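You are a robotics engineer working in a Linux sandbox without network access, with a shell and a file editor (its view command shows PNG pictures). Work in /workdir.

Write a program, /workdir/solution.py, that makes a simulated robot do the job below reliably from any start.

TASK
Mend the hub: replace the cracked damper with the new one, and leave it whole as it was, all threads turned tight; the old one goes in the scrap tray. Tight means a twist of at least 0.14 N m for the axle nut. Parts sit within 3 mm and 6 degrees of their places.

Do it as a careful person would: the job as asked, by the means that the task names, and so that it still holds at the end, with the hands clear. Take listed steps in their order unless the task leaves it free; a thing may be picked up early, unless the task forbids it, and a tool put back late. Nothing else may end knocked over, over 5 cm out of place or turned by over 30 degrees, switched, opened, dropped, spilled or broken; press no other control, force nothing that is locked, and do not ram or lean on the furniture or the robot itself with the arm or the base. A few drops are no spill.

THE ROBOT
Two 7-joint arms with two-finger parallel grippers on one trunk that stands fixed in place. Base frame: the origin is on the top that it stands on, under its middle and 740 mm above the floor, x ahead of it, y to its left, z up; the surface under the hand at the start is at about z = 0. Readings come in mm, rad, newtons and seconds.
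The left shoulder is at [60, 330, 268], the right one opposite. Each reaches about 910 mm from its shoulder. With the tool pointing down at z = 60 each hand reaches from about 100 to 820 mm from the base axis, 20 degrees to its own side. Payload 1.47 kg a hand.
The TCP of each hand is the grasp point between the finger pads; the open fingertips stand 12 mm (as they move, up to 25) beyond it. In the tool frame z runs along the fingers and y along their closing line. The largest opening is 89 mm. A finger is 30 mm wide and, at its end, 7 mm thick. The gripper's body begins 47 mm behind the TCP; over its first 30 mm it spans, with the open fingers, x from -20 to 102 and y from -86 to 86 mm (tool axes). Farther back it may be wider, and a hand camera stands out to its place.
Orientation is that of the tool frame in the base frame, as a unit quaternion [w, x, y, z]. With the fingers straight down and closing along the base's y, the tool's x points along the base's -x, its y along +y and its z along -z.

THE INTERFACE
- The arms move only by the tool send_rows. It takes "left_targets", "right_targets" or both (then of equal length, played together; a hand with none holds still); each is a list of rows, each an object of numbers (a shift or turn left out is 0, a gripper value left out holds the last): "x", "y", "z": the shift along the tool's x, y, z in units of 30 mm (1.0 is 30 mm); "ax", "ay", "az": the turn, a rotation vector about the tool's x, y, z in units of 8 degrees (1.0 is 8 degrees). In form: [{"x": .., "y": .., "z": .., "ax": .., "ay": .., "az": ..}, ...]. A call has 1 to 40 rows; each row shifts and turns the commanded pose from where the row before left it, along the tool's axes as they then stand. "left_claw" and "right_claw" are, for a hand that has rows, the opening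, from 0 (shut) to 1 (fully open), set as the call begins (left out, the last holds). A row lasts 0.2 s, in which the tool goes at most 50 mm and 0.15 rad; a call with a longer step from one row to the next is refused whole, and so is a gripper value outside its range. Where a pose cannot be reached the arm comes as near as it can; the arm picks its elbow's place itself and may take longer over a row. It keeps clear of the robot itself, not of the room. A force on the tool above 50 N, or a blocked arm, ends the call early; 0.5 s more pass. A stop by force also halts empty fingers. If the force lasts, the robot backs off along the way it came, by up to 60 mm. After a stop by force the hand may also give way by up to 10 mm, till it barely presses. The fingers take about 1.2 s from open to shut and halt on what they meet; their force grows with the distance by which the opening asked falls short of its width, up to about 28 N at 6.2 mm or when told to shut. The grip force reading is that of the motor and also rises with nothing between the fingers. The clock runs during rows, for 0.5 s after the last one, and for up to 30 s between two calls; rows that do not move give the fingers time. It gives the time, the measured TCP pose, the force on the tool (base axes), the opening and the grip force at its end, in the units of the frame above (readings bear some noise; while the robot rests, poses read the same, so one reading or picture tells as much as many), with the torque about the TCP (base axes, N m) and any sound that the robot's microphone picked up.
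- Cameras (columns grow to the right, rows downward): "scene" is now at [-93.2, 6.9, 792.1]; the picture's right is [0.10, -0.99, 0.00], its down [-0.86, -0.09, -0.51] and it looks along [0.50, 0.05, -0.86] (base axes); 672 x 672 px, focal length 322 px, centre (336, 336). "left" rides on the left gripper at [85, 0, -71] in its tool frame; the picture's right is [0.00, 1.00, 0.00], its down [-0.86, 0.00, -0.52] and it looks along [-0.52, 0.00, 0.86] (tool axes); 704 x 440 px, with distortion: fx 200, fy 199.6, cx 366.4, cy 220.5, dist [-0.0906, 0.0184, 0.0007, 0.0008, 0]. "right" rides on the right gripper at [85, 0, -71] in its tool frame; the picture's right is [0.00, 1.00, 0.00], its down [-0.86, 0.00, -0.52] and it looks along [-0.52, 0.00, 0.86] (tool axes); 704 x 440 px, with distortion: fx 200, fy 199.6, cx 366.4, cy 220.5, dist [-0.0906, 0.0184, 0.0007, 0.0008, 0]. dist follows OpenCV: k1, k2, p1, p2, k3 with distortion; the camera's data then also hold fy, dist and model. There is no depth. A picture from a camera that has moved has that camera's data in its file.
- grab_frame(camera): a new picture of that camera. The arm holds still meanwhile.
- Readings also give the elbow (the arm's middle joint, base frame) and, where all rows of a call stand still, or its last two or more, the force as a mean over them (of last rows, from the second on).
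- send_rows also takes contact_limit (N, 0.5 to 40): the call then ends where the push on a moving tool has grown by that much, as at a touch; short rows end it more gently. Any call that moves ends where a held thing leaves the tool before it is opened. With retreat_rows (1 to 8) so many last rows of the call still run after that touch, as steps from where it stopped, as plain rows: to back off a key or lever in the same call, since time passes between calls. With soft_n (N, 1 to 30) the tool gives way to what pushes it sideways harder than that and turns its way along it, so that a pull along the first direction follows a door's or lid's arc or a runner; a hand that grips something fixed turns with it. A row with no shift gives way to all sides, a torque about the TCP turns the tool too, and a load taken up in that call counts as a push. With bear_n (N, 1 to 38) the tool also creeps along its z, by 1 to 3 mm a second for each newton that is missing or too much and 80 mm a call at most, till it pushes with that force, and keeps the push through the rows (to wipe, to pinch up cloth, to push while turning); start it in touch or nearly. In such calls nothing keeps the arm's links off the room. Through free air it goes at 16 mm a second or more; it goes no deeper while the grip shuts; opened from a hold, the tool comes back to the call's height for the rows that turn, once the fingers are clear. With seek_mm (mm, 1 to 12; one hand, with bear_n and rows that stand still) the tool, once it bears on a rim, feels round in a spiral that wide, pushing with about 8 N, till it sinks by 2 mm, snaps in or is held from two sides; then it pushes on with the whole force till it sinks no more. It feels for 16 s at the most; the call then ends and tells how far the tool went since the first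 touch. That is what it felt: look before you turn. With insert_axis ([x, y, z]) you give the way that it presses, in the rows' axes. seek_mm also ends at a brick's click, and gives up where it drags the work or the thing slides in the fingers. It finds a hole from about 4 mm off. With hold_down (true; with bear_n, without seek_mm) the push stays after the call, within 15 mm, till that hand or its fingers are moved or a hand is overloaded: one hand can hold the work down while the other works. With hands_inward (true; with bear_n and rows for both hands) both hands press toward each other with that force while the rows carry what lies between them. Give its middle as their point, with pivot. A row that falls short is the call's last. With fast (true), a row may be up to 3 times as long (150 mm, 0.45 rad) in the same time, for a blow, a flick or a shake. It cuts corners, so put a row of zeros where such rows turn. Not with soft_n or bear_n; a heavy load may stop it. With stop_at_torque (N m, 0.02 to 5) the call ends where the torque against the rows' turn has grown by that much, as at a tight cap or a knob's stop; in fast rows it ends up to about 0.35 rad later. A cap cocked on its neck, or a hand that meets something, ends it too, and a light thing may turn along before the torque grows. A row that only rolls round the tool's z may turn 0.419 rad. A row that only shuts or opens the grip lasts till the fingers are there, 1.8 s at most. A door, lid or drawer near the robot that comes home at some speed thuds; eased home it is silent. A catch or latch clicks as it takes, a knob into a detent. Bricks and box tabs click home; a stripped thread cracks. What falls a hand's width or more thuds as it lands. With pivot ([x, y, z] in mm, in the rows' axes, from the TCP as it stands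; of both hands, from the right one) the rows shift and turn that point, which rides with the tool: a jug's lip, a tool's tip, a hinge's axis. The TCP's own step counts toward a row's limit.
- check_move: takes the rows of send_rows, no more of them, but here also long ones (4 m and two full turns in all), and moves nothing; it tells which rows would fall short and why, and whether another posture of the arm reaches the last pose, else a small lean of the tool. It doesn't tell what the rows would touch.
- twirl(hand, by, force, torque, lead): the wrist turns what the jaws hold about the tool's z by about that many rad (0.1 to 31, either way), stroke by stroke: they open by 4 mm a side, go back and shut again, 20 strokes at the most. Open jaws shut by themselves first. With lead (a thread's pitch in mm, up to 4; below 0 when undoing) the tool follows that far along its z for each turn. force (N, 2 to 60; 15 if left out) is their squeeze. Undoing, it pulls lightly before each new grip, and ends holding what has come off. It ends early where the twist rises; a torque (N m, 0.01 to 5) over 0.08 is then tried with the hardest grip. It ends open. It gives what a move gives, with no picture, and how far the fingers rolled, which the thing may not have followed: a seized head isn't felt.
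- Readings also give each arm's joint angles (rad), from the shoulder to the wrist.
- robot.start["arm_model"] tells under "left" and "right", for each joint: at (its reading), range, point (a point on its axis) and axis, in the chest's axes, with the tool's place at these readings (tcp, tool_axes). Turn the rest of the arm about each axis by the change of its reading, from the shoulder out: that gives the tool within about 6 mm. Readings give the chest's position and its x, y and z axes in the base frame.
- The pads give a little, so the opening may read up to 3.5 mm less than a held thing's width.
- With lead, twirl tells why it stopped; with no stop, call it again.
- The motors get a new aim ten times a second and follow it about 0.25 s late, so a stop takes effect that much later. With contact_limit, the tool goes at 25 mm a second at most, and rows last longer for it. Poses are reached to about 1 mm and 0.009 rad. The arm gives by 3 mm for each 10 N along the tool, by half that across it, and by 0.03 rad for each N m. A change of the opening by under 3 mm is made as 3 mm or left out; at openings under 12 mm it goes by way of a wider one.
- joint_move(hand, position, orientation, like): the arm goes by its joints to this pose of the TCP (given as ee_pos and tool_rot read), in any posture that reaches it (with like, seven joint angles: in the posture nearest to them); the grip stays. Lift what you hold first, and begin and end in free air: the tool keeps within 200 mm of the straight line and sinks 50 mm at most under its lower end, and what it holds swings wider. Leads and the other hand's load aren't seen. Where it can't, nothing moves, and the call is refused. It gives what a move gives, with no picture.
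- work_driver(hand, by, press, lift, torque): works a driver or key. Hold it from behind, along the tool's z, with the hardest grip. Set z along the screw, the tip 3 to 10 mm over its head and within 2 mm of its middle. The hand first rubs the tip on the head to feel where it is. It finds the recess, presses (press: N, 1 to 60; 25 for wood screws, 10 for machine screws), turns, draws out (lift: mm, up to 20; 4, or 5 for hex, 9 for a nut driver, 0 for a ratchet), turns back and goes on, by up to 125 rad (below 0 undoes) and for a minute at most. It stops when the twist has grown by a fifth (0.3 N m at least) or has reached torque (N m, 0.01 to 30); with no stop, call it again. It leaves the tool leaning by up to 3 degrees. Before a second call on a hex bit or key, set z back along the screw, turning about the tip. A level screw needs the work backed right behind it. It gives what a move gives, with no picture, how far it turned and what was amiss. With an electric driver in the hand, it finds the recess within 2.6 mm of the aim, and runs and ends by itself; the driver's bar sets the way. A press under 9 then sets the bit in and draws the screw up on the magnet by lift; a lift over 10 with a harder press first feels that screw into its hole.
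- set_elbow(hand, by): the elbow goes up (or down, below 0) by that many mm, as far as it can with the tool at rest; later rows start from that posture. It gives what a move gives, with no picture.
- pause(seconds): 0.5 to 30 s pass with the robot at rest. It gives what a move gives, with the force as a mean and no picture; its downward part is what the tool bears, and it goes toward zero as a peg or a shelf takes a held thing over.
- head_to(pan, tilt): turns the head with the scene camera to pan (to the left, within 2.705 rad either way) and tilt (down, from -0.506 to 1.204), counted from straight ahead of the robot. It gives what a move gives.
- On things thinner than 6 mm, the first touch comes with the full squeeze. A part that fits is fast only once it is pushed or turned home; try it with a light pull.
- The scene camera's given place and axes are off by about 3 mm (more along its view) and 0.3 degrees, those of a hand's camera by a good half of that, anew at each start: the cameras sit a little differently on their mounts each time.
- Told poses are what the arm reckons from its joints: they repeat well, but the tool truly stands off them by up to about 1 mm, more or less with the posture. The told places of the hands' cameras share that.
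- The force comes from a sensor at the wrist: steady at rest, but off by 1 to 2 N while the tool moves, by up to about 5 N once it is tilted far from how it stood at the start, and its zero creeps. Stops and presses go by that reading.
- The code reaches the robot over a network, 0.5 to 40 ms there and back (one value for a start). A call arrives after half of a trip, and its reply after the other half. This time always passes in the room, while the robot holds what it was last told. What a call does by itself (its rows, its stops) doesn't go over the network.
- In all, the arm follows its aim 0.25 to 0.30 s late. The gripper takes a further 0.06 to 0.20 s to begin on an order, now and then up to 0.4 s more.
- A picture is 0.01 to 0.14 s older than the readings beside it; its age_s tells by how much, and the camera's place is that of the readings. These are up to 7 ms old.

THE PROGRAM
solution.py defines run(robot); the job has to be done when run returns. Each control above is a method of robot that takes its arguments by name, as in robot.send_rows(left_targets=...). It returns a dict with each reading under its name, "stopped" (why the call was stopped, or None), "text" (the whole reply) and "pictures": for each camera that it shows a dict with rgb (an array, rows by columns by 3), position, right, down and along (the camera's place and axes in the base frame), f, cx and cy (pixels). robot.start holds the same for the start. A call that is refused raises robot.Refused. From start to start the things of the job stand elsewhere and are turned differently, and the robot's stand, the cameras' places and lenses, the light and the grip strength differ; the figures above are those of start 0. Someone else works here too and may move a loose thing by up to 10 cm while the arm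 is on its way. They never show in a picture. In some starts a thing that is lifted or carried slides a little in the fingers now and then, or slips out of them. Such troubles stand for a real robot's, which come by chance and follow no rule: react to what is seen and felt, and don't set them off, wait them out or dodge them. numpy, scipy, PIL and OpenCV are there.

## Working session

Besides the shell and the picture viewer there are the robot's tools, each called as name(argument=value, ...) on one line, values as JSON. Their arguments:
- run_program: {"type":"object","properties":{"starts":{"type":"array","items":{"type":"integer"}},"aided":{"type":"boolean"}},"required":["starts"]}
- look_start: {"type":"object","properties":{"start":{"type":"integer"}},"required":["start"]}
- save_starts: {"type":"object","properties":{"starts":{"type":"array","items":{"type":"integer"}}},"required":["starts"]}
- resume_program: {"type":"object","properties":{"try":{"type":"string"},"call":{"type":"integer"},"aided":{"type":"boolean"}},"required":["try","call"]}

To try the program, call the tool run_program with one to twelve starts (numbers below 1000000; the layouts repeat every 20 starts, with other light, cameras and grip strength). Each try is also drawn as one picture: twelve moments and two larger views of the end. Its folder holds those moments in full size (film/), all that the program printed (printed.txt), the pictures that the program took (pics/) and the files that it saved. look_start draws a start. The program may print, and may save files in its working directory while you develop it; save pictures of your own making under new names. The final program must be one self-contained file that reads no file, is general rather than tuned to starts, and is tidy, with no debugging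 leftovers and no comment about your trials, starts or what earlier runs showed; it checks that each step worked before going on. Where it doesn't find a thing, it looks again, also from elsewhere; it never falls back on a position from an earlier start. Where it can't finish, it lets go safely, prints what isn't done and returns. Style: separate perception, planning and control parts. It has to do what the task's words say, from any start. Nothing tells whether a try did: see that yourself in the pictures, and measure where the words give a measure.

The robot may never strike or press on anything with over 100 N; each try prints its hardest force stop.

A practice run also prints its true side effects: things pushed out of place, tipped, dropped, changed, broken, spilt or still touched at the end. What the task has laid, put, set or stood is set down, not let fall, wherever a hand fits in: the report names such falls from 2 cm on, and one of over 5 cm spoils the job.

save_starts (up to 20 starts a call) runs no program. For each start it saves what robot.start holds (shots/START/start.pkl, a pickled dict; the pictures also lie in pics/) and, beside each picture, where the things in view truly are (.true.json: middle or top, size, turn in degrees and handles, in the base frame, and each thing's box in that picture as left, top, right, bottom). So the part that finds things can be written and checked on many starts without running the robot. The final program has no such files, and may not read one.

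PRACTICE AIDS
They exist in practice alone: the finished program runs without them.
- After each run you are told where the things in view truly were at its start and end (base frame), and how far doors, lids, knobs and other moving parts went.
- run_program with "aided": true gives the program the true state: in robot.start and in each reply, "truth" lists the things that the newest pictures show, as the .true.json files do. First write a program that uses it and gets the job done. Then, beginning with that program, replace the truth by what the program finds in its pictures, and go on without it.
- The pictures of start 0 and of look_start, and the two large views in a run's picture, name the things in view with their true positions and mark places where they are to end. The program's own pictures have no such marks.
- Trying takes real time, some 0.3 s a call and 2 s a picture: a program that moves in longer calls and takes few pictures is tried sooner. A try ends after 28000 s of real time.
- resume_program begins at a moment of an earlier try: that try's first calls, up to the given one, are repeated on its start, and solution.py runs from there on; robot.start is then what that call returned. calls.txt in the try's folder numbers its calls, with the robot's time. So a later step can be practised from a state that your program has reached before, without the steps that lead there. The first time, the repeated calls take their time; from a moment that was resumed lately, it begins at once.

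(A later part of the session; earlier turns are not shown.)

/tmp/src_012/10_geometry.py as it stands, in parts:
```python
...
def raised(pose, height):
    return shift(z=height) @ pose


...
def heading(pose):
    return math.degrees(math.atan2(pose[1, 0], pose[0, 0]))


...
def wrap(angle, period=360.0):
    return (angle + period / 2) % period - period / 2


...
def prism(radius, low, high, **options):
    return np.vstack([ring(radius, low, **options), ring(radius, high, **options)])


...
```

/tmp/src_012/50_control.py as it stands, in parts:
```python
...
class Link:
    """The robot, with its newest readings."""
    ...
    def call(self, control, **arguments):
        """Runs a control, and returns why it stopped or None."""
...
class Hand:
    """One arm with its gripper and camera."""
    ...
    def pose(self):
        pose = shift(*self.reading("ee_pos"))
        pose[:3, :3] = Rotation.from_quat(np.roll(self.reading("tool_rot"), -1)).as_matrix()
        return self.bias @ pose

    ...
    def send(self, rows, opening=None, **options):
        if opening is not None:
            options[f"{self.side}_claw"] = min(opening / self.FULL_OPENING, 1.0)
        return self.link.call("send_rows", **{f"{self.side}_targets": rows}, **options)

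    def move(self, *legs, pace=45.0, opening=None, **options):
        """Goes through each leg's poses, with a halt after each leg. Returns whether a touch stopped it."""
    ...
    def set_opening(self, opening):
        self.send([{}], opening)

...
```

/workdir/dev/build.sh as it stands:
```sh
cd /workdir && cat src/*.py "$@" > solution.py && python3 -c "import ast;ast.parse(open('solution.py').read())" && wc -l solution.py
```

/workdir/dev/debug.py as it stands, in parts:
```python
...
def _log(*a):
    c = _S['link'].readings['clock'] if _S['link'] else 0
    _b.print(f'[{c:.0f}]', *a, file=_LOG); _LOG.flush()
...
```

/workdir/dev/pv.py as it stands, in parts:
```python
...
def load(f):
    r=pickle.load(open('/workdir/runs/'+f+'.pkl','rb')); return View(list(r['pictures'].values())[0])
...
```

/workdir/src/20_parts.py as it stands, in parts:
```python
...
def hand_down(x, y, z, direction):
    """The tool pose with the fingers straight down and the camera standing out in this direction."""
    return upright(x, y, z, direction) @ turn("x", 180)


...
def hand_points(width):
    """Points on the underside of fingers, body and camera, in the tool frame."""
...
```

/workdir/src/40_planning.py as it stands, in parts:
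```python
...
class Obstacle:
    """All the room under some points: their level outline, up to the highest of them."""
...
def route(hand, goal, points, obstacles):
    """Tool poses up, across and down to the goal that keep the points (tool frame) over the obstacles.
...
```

View /workdir/pics/m.png

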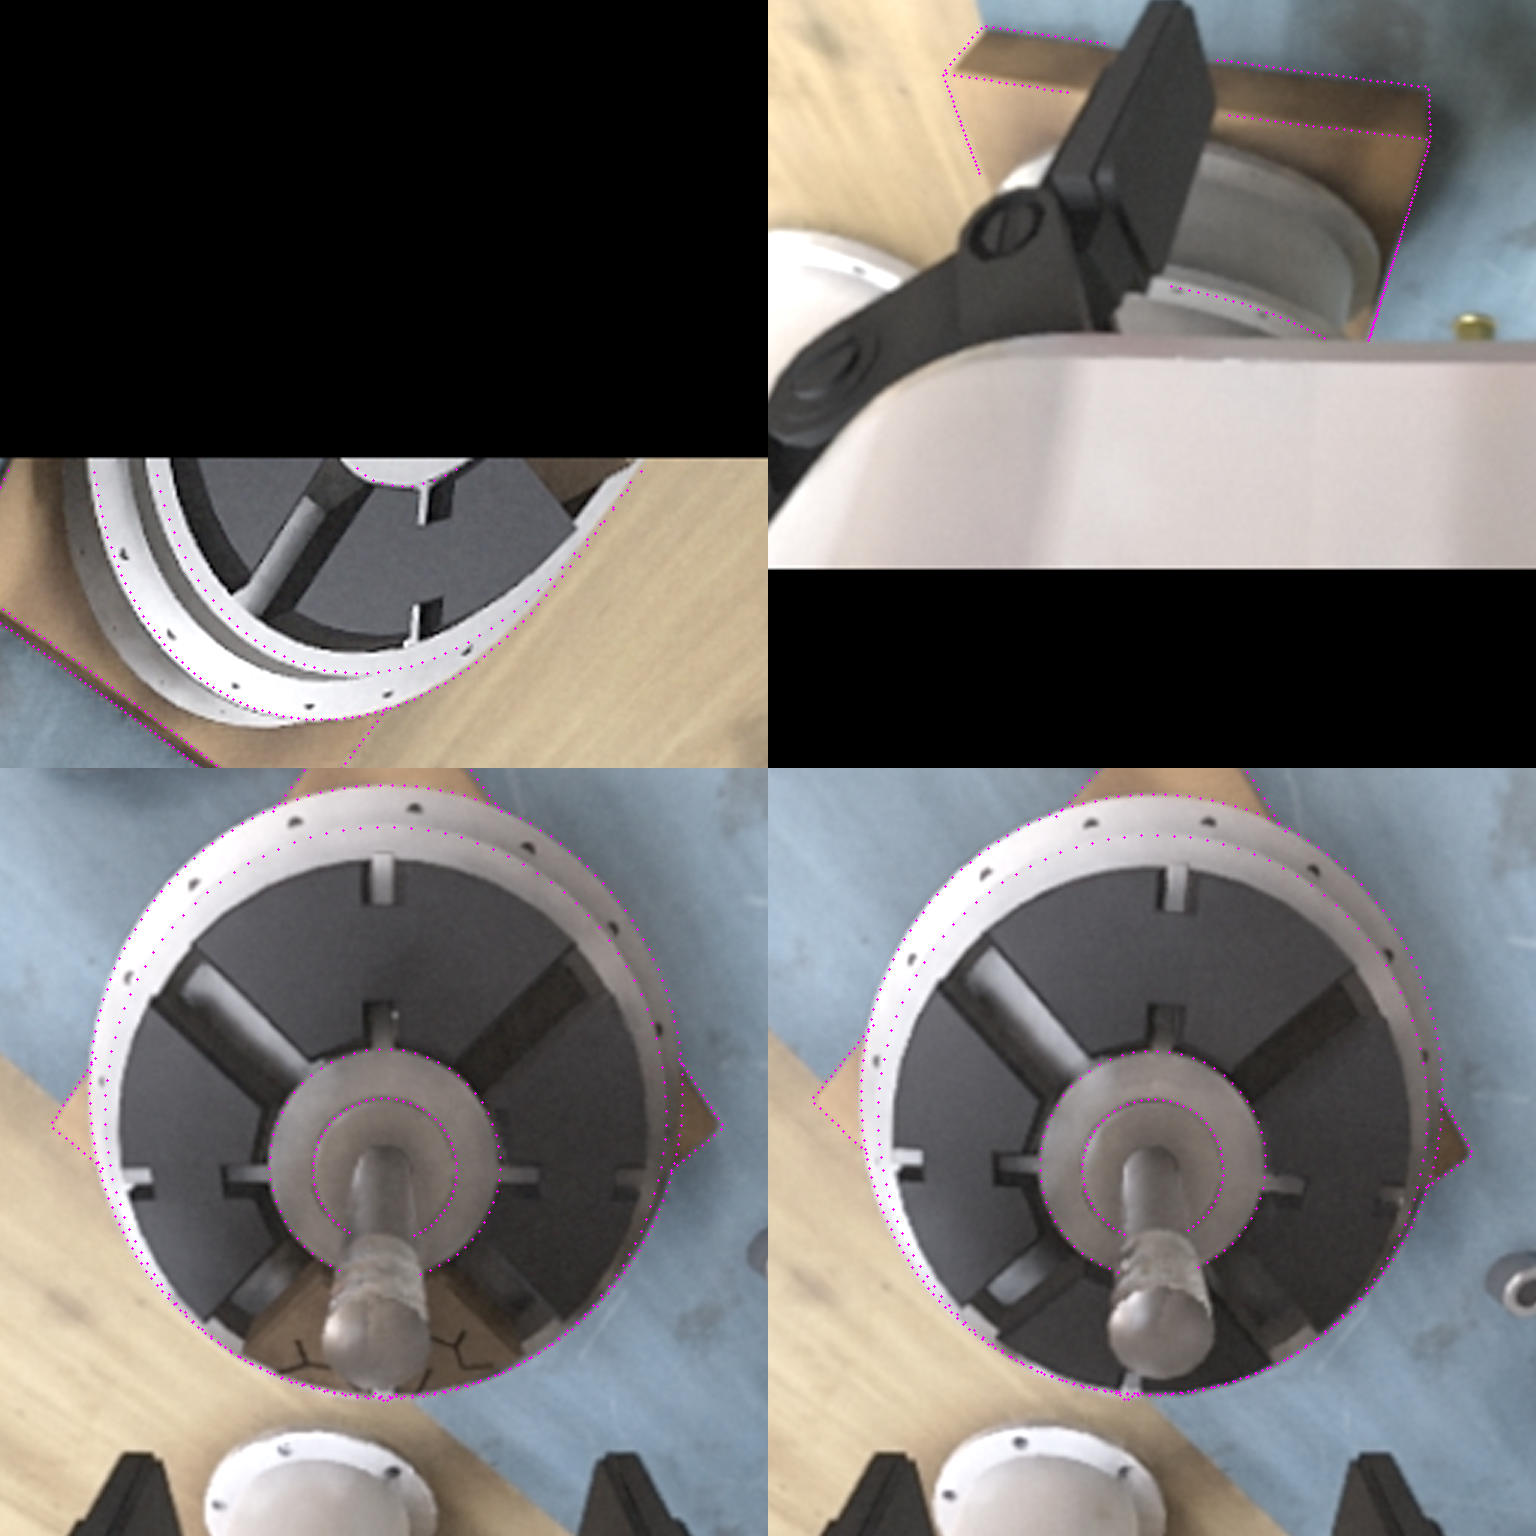

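```bash
cd /workdir && for s in 6 5; do awk '/tighten the nut/,0' runs/013_start$s/log.txt | grep -E "twirl|confirm|PRINT" | sed -E "s/ elb \[[^]]*\]//; s/'force': 30, //; s/, 'lead': 1.25//" | cut -c1-330; done; tail -8 runs/013_start6/calls.txt;  tail -8 runs/013_start5/calls.txt
```

```text
[491] confirm axle nut near (233.0,-106.1,175.0 h-63.5 t0.0) -> (233.0,-106.1,175.0 h-60.6 t0.0) m 0.50 tint [0.2  0.61] TRUE 235,-104,173 h120 t19
[546]    . twirl r 0 {'by': 14.0, 'torque': 0.25} (234.0,-104.9,200.2 h-23.5 t0.5) F [-0.3, 0.2, 0.1] Tz 0.0 w 29.6 j7 1.1  ['fingers rolled: 13.998', 'strokes: 6']
[601]    . twirl r 0 {'by': 14.0, 'torque': 0.25} (234.2,-105.3,196.4 h-46.5 t0.6) F [-0.1, 0.0, 0.3] Tz 0.0 w 29.6 j7 1.4  ['fingers rolled: 13.998', 'strokes: 6']
[655]    . twirl r 0 {'by': 14.0, 'torque': 0.25} (234.1,-104.8,194.0 h-68.7 t0.6) F [-0.1, 0.3, 0.3] Tz -0.01 w 29.6 j7 1.7  ['fingers rolled: 13.998', 'strokes: 6']
[676]    . twirl r 0 {'by': 14.0, 'torque': 0.25} (234.2,-105.3,193.1 h-52.7 t0.3) F [-0.4, 0.1, -0.1] Tz 0.0 w 29.6 j7 1.5 STOP the twist at the wrist rose to the torque asked for ['fingers rolled: 2.81', 'strokes: 3', 'stopped: the twist at the wrist rose to the torque asked for']
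[678] confirm axle nut near (233.0,-106.1,167.5 h-0.2 t0.0) -> (233.0,-106.2,167.5 h-47.6 t0.0) m 0.46 tint [0.12 0.53] TRUE 234,-105,167 h68 t0
[466] confirm axle nut near (283.7,-155.0,175.0 h-61.6 t0.0) -> (283.8,-155.0,174.9 h-61.9 t0.0) m 0.64 tint [0.27 0.79] TRUE 284,-155,175 h180 t0
[521]    . twirl r 0 {'by': 14.0, 'torque': 0.25} (283.0,-155.1,200.5 h-24.4 t0.7) F [0.0, -0.2, 0.2] Tz 0.01 w 29.2 j7 0.9  ['fingers rolled: 13.998', 'strokes: 6']
[576]    . twirl r 0 {'by': 14.0, 'torque': 0.25} (284.1,-154.6,196.6 h-46.8 t0.9) F [0.0, -0.1, 0.1] Tz 0.01 w 29.2 j7 1.2  ['fingers rolled: 13.998', 'strokes: 6']
[628]    . twirl r 0 {'by': 14.0, 'torque': 0.25} (284.1,-155.0,194.5 h37.3 t0.3) F [0.5, 0.0, 0.3] Tz 0.01 w 29.2 j7 -0.1 STOP the twist at the wrist rose to the torque asked for ['fingers rolled: 9.861', 'strokes: 6', 'stopped: the twist at the wrist rose to the torque asked for']
[630] confirm axle nut near (283.6,-155.0,167.5 h0.1 t0.0) -> (283.7,-155.0,167.5 h-23.7 t0.0) m 0.54 tint [0.27 0.74] TRUE 284,-155,167 h156 t0
214 656.2 s send_rows
215 659.9 s send_rows
216 676.0 s twirl
217 677.1 s send_rows
218 678.3 s send_rows
219 678.3 s grab_frame
220 681.9 s send_rows
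221 682.9 s send_rows
181 577.4 s send_rows
182 579.5 s send_rows
183 627.5 s twirl
184 628.4 s send_rows
185 629.6 s send_rows
186 629.6 s grab_frame
187 631.5 s send_rows
188 632.5 s send_rows
```

```bash
cd /workdir && cat > dev/e12.py <<'E'
def run(robot):
    link=Link(robot)
    import pickle
    link.readings['arm_model']=pickle.load(open('/workdir/shots/6/start.pkl','rb'))['arm_model']
    h=Hand(link,'right')
    def tr():
        t=[t for t in robot.grab_frame(camera='right')['truth'] if t['name']=='axle nut' and 'centre' in t]
        _log('   nut',[(x['centre'],x['yaw'],x['tilt']) for x in t])
    h.set_opening(0); tr(); out=[]
    for k in range(16):
        h.send([{'az':-1/8},{},{}]); out.append((round(heading(h.pose),1),link.readings['right_torque'][2]))
    _log('   nut',out); tr()
    h.set_opening(40); h.aim=h.pose; h.move(raised(h.pose,50))
    def elbow(): link.call('set_elbow',hand='right',by=200)
    for x,y,z,d in ((234,-105,220,30),(286,-437,80,0),(234,-105,220,60),(366,-340,100,90),(234,-105,220,90),(320,-400,330,45),(345,76,90,48),(196,-143,170,45),(320,-400,330,45),(300,-260,330,0)):
        h.move(*route(h,hand_down(x,y,z,d),hand_points(40),[Obstacle(prism(80,0,184,centre=(234,-105)))])); elbow()
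E
sh dev/build.sh dev/debug.py dev/e12.py
```

```text
1176 solution.py
```

resume_program(try="013_start6", call=217, aided=true)

```text
start 6: the program ran to its end; ended at 739 s after 41 calls; force stops 0; side effects: none; picture: runs/015_start6/film.png
truly, at the start (base frame, mm): damper middle [205.0, 71.0, 24.0], turned 16.0 degrees; sprocket carrier middle [234.0, -105.0, 119.0], turned -90.0 degrees; axle collar middle [234.0, -105.0, 156.0], turned -90.0 degrees; axle washer middle [234.0, -105.0, 166.0], turned -90.0 degrees; axle nut middle [234.0, -105.0, 174.0], turned -90.0 degrees; scrap tray top [322.0, 225.0, 16.0], turned -90.0 degrees; scrap tray middle [322.0, 225.0, 26.0], turned -90.0 degrees; wheel hub middle [234.0, -105.0, 98.0], turned -90.0 degrees; hub board middle [302.0, -105.0, 10.0], turned -90.0 degrees
truly, at the end (base frame, mm): damper middle [205.0, -134.0, 100.0], turned -134.0 degrees; sprocket carrier middle [234.0, -105.0, 119.0], turned -90.0 degrees; axle collar middle [235.0, -105.0, 156.0], turned -96.0 degrees; axle washer middle [234.0, -106.0, 166.0], turned -86.0 degrees; axle nut middle [234.0, -105.0, 174.0], turned 81.0 degrees; cracked damper middle [322.0, 229.0, 28.0], turned -90.0 degrees; scrap tray top [322.0, 225.0, 16.0], turned -90.0 degrees; blue work t-shirt middle [268.0, 443.0, 43.0], its own corners (two of the hem, then the upper outer ends) [[385.0, 409.0, 2.0], [315.0, 550.0, 2.0], [264.0, 521.0, 9.0], [293.0, 401.0, 1.0]], the middle of its top edge [201.0, 547.0, 5.0], 12% lying open; wheel hub middle [234.0, -105.0, 98.0], turned -90.0 degrees; scrap tray middle [322.0, 225.0, 26.0], turned -90.0 degrees; hub board middle [302.0, -105.0, 10.0], turned -90.0 degrees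; hub leaflet middle [580.0, -439.0, 133.0], turned -89.0 degrees; yellow bullet plug middle [174.0, 666.0, 6.0], turned 180.0 degrees
```

```bash
cd /workdir && grep "nut" runs/015_start6/log.txt; tail -22 runs/015_start6/log.txt | sed -E "s/F \[.*\] Tz \S+//" | cut -c1-200
```

```text
[678]    nut [([234.0, -105.0, 174.0], 68.0, 0)]
[697]    nut [(-52.1, -0.08), (-51.2, -0.11), (-50.1, -0.14), (-49.2, -0.13), (-48.2, -0.14), (-47.2, -0.22), (-46.2, -0.17), (-45.2, -0.15), (-44.0, -0.13), (-43.2, -0.09), (-41.9, -0.07), (-41.1, -0.09), (-40.2, -0.05), (-39.3, -0.11), (-37.9, -0.07), (-37.0, -0.1)]
[697]    nut [([234.0, -105.0, 174.0], 81.0, 0)]
[698]    . send_ r 1 {'right_claw': 0.449438202247191} (234.5,-105.3,193.3 h-37.0 t0.2)  w 39.6 j7 1.2 elb [-98, -358, 519]  
[699]    . send_ r 2  (234.2,-105.6,242.9 h-37.0 t0.2)  w 39.6 j7 1.2 elb [-106, -362, 513]  
[702]    . send_ r 12  (234.0,-104.8,220.9 h30.0 t0.1)  w 39.6 j7 0.2 elb [-66, -402, 528]  
[703]    . set_e r 0 {'by': 200} (234.0,-104.9,220.8 h30.0 t0.2)  w 39.6 j7 0.2 elb [-66, -402, 528]  ['right hand out of reach, approached as far as the arm can: row 1']
[707]    . send_ r 15  (286.0,-436.9,81.1 h0.2 t0.3)  w 39.6 j7 -0.1 elb [-65, -366, 536]  
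[708]    . set_e r 0 {'by': 200} (286.0,-436.9,80.5 h0.3 t0.2)  w 39.6 j7 -0.2 elb [-58, -351, 541]  ['right hand out of reach, approached as far as the arm can: row 1']
[711]    . send_ r 15  (234.6,-104.7,219.4 h60.2 t0.3)  w 39.6 j7 -0.3 elb [-56, -409, 531]  
[712]    . set_e r 0 {'by': 200} (234.7,-104.8,219.5 h60.1 t0.1)  w 39.6 j7 -0.3 elb [-56, -409, 531]  ['right hand out of reach, approached as far as the arm can: row 1']
[715]    . send_ r 12  (365.8,-340.1,100.4 h90.2 t0.4)  w 39.6 j7 -1.4 elb [11, -389, 556]  
[716]    . set_e r 0 {'by': 200} (365.7,-340.2,100.2 h90.0 t0.3)  w 39.6 j7 -1.5 elb [11, -361, 560]  ['right hand out of reach, approached as far as the arm can: row 1']
[719]    . send_ r 12  (234.3,-104.8,220.3 h90.0 t0.1)  w 39.6 j7 -0.8 elb [-69, -397, 527]  
[720]    . set_e r 0 {'by': 200} (234.1,-104.8,220.1 h90.0 t0.2)  w 39.6 j7 -0.7 elb [-41, -424, 532]  ['right hand out of reach, approached as far as the arm can: row 1']
[723]    . send_ r 10  (319.3,-400.3,329.7 h45.0 t0.1)  w 39.6 j7 -0.7 elb [-101, -400, 509]  
[724]    . set_e r 0 {'by': 200} (319.5,-399.8,329.8 h45.0 t0.2)  w 39.6 j7 -0.8 elb [-101, -375, 514]  ['right hand out of reach, approached as far as the arm can: row 1']
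[728]    . send_ r 16  (344.8,75.8,89.9 h47.8 t0.1)  w 39.6 j7 0.3 elb [164, -243, 533]  
[728]    . set_e r 0 {'by': 200} (345.1,75.5,90.2 h47.6 t0.0)  w 39.6 j7 0.3 elb [163, -243, 533]  ['right hand out of reach, approached as far as the arm can: row 1']
[732]    . send_ r 13  (196.5,-143.3,170.2 h45.0 t0.1)  w 39.6 j7 -0.1 elb [-111, -428, 491]  
[732]    . set_e r 0 {'by': 200} (196.6,-143.3,170.1 h45.0 t0.2)  w 39.6 j7 -0.0 elb [-92, -446, 496]  ['right hand out of reach, approached as far as the arm can: row 1']
[735]    . send_ r 11  (320.3,-401.0,329.9 h44.9 t0.2)  w 39.6 j7 -0.6 elb [-97, -435, 498]  
[736]    . set_e r 0 {'by': 200} (320.5,-400.6,329.9 h45.0 t0.1)  w 39.6 j7 -0.8 elb [-101, -371, 515]  ['right hand out of reach, approached as far as the arm can: row 1']
[738]    . send_ r 6  (300.2,-260.6,330.0 h-0.2 t0.1)  w 39.6 j7 0.1 elb [-115, -327, 509]  
[739]    . set_e r 0 {'by': 200} (300.1,-260.6,329.9 h-0.0 t0.3)  w 39.6 j7 0.1 elb [-115, -327, 509]  ['right hand out of reach, approached as far as the arm can: row 1']
```

```bash
cd /workdir && cat > dev/e12.py <<'E'
def run(robot):
    link=Link(robot)
    import pickle
    link.readings['arm_model']=pickle.load(open('/workdir/shots/6/start.pkl','rb'))['arm_model']
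    h=Hand(link,'right')
    def tr():
        t=[t for t in robot.grab_frame(camera='right')['truth'] if t['name'] in('axle nut','sprocket carrier','axle washer') and 'centre' in t]
        _log('   nut',[(x['centre'],x['yaw'],x['tilt']) for x in t])
    link.call('pause',seconds=1); _log('   nut zero',link.readings['right_torque'])
    h.set_opening(0); tr()
    for j in range(5):
      out=[]
      for k in range(12):
        h.send([{'az':1.5/8},{},{}]); out.append((round(heading(h.pose),1),link.readings['right_torque'][2],*(['HEARD'] if 'heard' in link.readings['text'] else [])))
      _log('   nut',out,h.width); tr()
E
sh dev/build.sh dev/debug.py dev/e12.py
```

```text
1175 solution.py
```

resume_program(try="013_start6", call=217, aided=true)

```text
start 6: the program ran to its end; ended at 751 s after 68 calls; force stops 0; side effects: hub nut is still touched; picture: runs/016_start6/film.png
truly, at the start (base frame, mm): damper middle [205.0, 71.0, 24.0], turned 16.0 degrees; sprocket carrier middle [234.0, -105.0, 119.0], turned -90.0 degrees; axle collar middle [234.0, -105.0, 156.0], turned -90.0 degrees; axle washer middle [234.0, -105.0, 166.0], turned -90.0 degrees; axle nut middle [234.0, -105.0, 174.0], turned -90.0 degrees; scrap tray top [322.0, 225.0, 16.0], turned -90.0 degrees; scrap tray middle [322.0, 225.0, 26.0], turned -90.0 degrees; wheel hub middle [234.0, -105.0, 98.0], turned -90.0 degrees; hub board middle [302.0, -105.0, 10.0], turned -90.0 degrees
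truly, at the end (base frame, mm): sprocket carrier middle [234.0, -105.0, 119.0], turned -91.0 degrees; axle collar middle [235.0, -105.0, 156.0], turned -100.0 degrees; axle washer middle [234.0, -106.0, 166.0], turned -94.0 degrees; axle nut middle [234.0, -105.0, 174.0], turned 61.0 degrees; cracked damper middle [322.0, 229.0, 28.0], turned -90.0 degrees; scrap tray top [322.0, 225.0, 16.0], turned -90.0 degrees; wheel hub middle [234.0, -105.0, 98.0], turned -90.0 degrees; hub board middle [302.0, -105.0, 10.0], turned -90.0 degrees; blue work t-shirt middle [268.0, 443.0, 43.0], its own corners (two of the hem, then the upper outer ends) [[385.0, 409.0, 2.0], [315.0, 550.0, 2.0], [264.0, 521.0, 9.0], [293.0, 401.0, 1.0]], the middle of its top edge [201.0, 547.0, 5.0], 12% lying open; scrap tray middle [322.0, 225.0, 26.0], turned -90.0 degrees; yellow bullet plug middle [174.0, 666.0, 6.0], turned 180.0 degrees
```

```bash
cd /workdir && grep -E "nut|heard" runs/016_start6/log.txt | cut -c1-300
```

```text
[679]    nut zero [-0.01, -0.07, -0.01]
[680]    nut [([234.0, -105.0, 119.0], -91.0, 0), ([234.0, -106.0, 166.0], -90.0, 0), ([234.0, -105.0, 174.0], 68.0, 0)]
[694]    nut [(-53.7, 0.23), (-55.5, 0.15), (-57.0, 0.19), (-58.4, 0.18), (-60.3, 0.15), (-61.3, 0.19), (-63.3, 0.18), (-64.5, 0.13), (-66.1, 0.14), (-67.3, 0.16), (-69.1, 0.14), (-70.4, 0.13)] 21.2
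[694]    nut [([234.0, -105.0, 119.0], -91.0, 0), ([234.0, -106.0, 166.0], -92.0, 0), ([234.0, -105.0, 174.0], 64.0, 0)]
[708]    nut [(-72.0, 0.14), (-73.5, 0.14), (-75.0, 0.14), (-76.8, 0.13), (-78.1, 0.14), (-79.7, 0.1), (-81.1, 0.1), (-82.6, 0.13), (-84.0, 0.1), (-85.7, 0.08), (-87.1, 0.07), (-88.5, 0.08)] 22.0
[708]    nut [([234.0, -105.0, 119.0], -91.0, 0), ([234.0, -106.0, 166.0], -93.0, 0), ([234.0, -105.0, 174.0], 63.0, 0)]
[722]    nut [(-90.1, 0.06), (-91.6, -0.01), (-93.4, 0.03), (-94.9, 0.0), (-96.3, 0.02), (-97.9, -0.01), (-99.1, -0.02), (-100.7, -0.01), (-102.6, -0.05), (-103.9, -0.05), (-105.5, -0.05), (-106.8, -0.07)] 20.4
[722]    nut [([234.0, -105.0, 119.0], -91.0, 0), ([234.0, -106.0, 166.0], -93.0, 0), ([234.0, -105.0, 174.0], 64.0, 0)]
[736]    nut [(-108.3, -0.07), (-109.8, -0.08), (-111.5, -0.14), (-112.8, -0.12), (-114.2, -0.01), (-115.7, 0.07), (-116.9, 0.15), (-118.3, 0.18), (-120.1, 0.22), (-121.3, 0.16), (-123.2, 0.13), (-124.5, 0.21)] 20.0
[736]    nut [([234.0, -105.0, 119.0], -91.0, 0), ([234.0, -106.0, 166.0], -93.0, 0), ([234.0, -105.0, 174.0], 62.0, 0)]
[751]    nut [(-125.9, 0.15), (-127.4, 0.21), (-128.9, 0.22), (-130.4, 0.15), (-131.8, 0.16), (-133.5, 0.17), (-135.1, 0.16), (-136.6, 0.16), (-137.9, 0.17), (-139.8, 0.06), (-141.0, 0.15), (-142.4, 0.12)] 21.6
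[751]    nut [([234.0, -105.0, 119.0], -91.0, 0), ([234.0, -106.0, 166.0], -94.0, 0), ([234.0, -105.0, 174.0], 61.0, 0)]
```

```bash
cd /workdir && cat > dev/e12.py <<'E'
def run(robot):
    link=Link(robot)
    import pickle
    link.readings['arm_model']=pickle.load(open('/workdir/shots/6/start.pkl','rb'))['arm_model']
    h=Hand(link,'right')
    def tr():
        t=[t for t in robot.grab_frame(camera='right')['truth'] if t['name'] in('axle nut','sprocket carrier','axle washer') and 'centre' in t]
        _log('   nut',[(x['centre'],x['yaw'],x['tilt']) for x in t]); return [x for x in t if x['name']=='axle nut'][0]['yaw']
    y=tr()
    for tq in (0.25,0.25,0.3,0.35,0.45,0.6):
        h.set_opening(36); h.aim=h.pose
        d=heading(h.pose); d+=wrap(y-d,60)
        h.move(hand_down(234,-105,h.pose[2,3],d))
        link.call('twirl',hand='right',by=0.6,force=30,torque=tq,lead=1.25); y=tr()
E
sh dev/build.sh dev/debug.py dev/e12.py
```

```text
1174 solution.py
```

resume_program(try="013_start6", call=217, aided=true)

```text
start 6: the program ran to its end; ended at 764 s after 25 calls; force stops 0; side effects: none; picture: runs/017_start6/film.png
truly, at the start (base frame, mm): damper middle [205.0, 71.0, 24.0], turned 16.0 degrees; sprocket carrier middle [234.0, -105.0, 119.0], turned -90.0 degrees; axle collar middle [234.0, -105.0, 156.0], turned -90.0 degrees; axle washer middle [234.0, -105.0, 166.0], turned -90.0 degrees; axle nut middle [234.0, -105.0, 174.0], turned -90.0 degrees; scrap tray top [322.0, 225.0, 16.0], turned -90.0 degrees; scrap tray middle [322.0, 225.0, 26.0], turned -90.0 degrees; wheel hub middle [234.0, -105.0, 98.0], turned -90.0 degrees; hub board middle [302.0, -105.0, 10.0], turned -90.0 degrees
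truly, at the end (base frame, mm): sprocket carrier middle [234.0, -105.0, 119.0], turned -91.0 degrees; axle collar middle [235.0, -105.0, 156.0], turned -99.0 degrees; axle washer middle [234.0, -106.0, 166.0], turned -93.0 degrees; axle nut middle [234.0, -105.0, 174.0], turned 46.0 degrees; cracked damper middle [322.0, 229.0, 28.0], turned -90.0 degrees; scrap tray top [322.0, 225.0, 16.0], turned -90.0 degrees; wheel hub middle [234.0, -105.0, 98.0], turned -90.0 degrees; hub board middle [302.0, -105.0, 10.0], turned -90.0 degrees; blue work t-shirt middle [268.0, 443.0, 43.0], its own corners (two of the hem, then the upper outer ends) [[385.0, 409.0, 2.0], [315.0, 550.0, 2.0], [264.0, 521.0, 9.0], [293.0, 401.0, 1.0]], the middle of its top edge [201.0, 547.0, 5.0], 12% lying open; scrap tray middle [322.0, 225.0, 26.0], turned -90.0 degrees; yellow bullet plug middle [174.0, 666.0, 6.0], turned 180.0 degrees
```

```bash
cd /workdir && grep -E "nut|twirl" runs/017_start6/log.txt | sed -E "s/ elb \[[^]]*\]//; s/'force': 30, //; s/, 'lead': 1.25//" | cut -c1-300
```

```text
[0]    nut [([234.0, -105.0, 119.0], -91.0, 0), ([234.0, -106.0, 166.0], -90.0, 0), ([234.0, -105.0, 174.0], 68.0, 0)]
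[693]    . twirl r 0 {'by': 0.6, 'torque': 0.25} (233.9,-104.4,193.0 h-86.6 t0.2) F [-0.3, 0.2, 0.1] Tz -0.01 w 30.0 j7 2.0  ['fingers rolled: 0.593', 'strokes: 2']
[693]    nut [([234.0, -105.0, 119.0], -91.0, 0), ([234.0, -106.0, 166.0], -91.0, 0), ([234.0, -105.0, 174.0], 67.0, 0)]
[708]    . twirl r 0 {'by': 0.6, 'torque': 0.25} (234.4,-104.2,193.0 h-114.7 t0.2) F [-0.4, 0.3, 0.0] Tz -0.01 w 29.6 j7 2.4 STOP the twist at the wrist rose to the torque asked for ['fingers rolled: 0.017', 'strokes: 2', 'stopped: the twist at the wrist rose to the torque asked for']
[708]    nut [([234.0, -105.0, 119.0], -91.0, 0), ([234.0, -106.0, 166.0], -91.0, 0), ([234.0, -105.0, 174.0], 67.0, 0)]
[723]    . twirl r 0 {'by': 0.6, 'torque': 0.3} (234.2,-105.9,192.5 h-148.0 t0.1) F [-0.4, 0.0, -0.2] Tz -0.01 w 30.0 j7 2.9  ['fingers rolled: 0.593', 'strokes: 2']
[723]    nut [([234.0, -105.0, 119.0], -91.0, 0), ([234.0, -106.0, 166.0], -91.0, 0), ([234.0, -105.0, 174.0], 66.0, 0)]
[739]    . twirl r 0 {'by': 0.6, 'torque': 0.35} (234.4,-104.8,192.4 h-147.7 t0.1) F [-0.5, -0.2, -0.3] Tz -0.01 w 29.6 j7 2.7  ['fingers rolled: 0.593', 'strokes: 1']
[739]    nut [([234.0, -105.0, 119.0], -91.0, 0), ([234.0, -106.0, 166.0], -92.0, 0), ([234.0, -105.0, 174.0], 52.0, 0)]
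[756]    . twirl r 0 {'by': 0.6, 'torque': 0.45} (234.1,-104.3,192.5 h-100.8 t0.2) F [-0.5, -0.1, 0.1] Tz -0.01 w 30.0 j7 2.1  ['fingers rolled: 0.593', 'strokes: 2']
[756]    nut [([234.0, -105.0, 119.0], -91.0, 0), ([234.0, -106.0, 166.0], -93.0, 0), ([234.0, -105.0, 174.0], 46.0, 0)]
[764]    . twirl r 0 {'by': 0.6, 'torque': 0.6} (234.0,-105.0,192.6 h-108.4 t0.1) F [-0.4, -0.1, 0.1] Tz -0.01 w 30.0 j7 2.2  ['fingers rolled: 0.593', 'strokes: 1']
[764]    nut [([234.0, -105.0, 119.0], -91.0, 0), ([234.0, -106.0, 166.0], -93.0, 0), ([234.0, -105.0, 174.0], 46.0, 0)]
```

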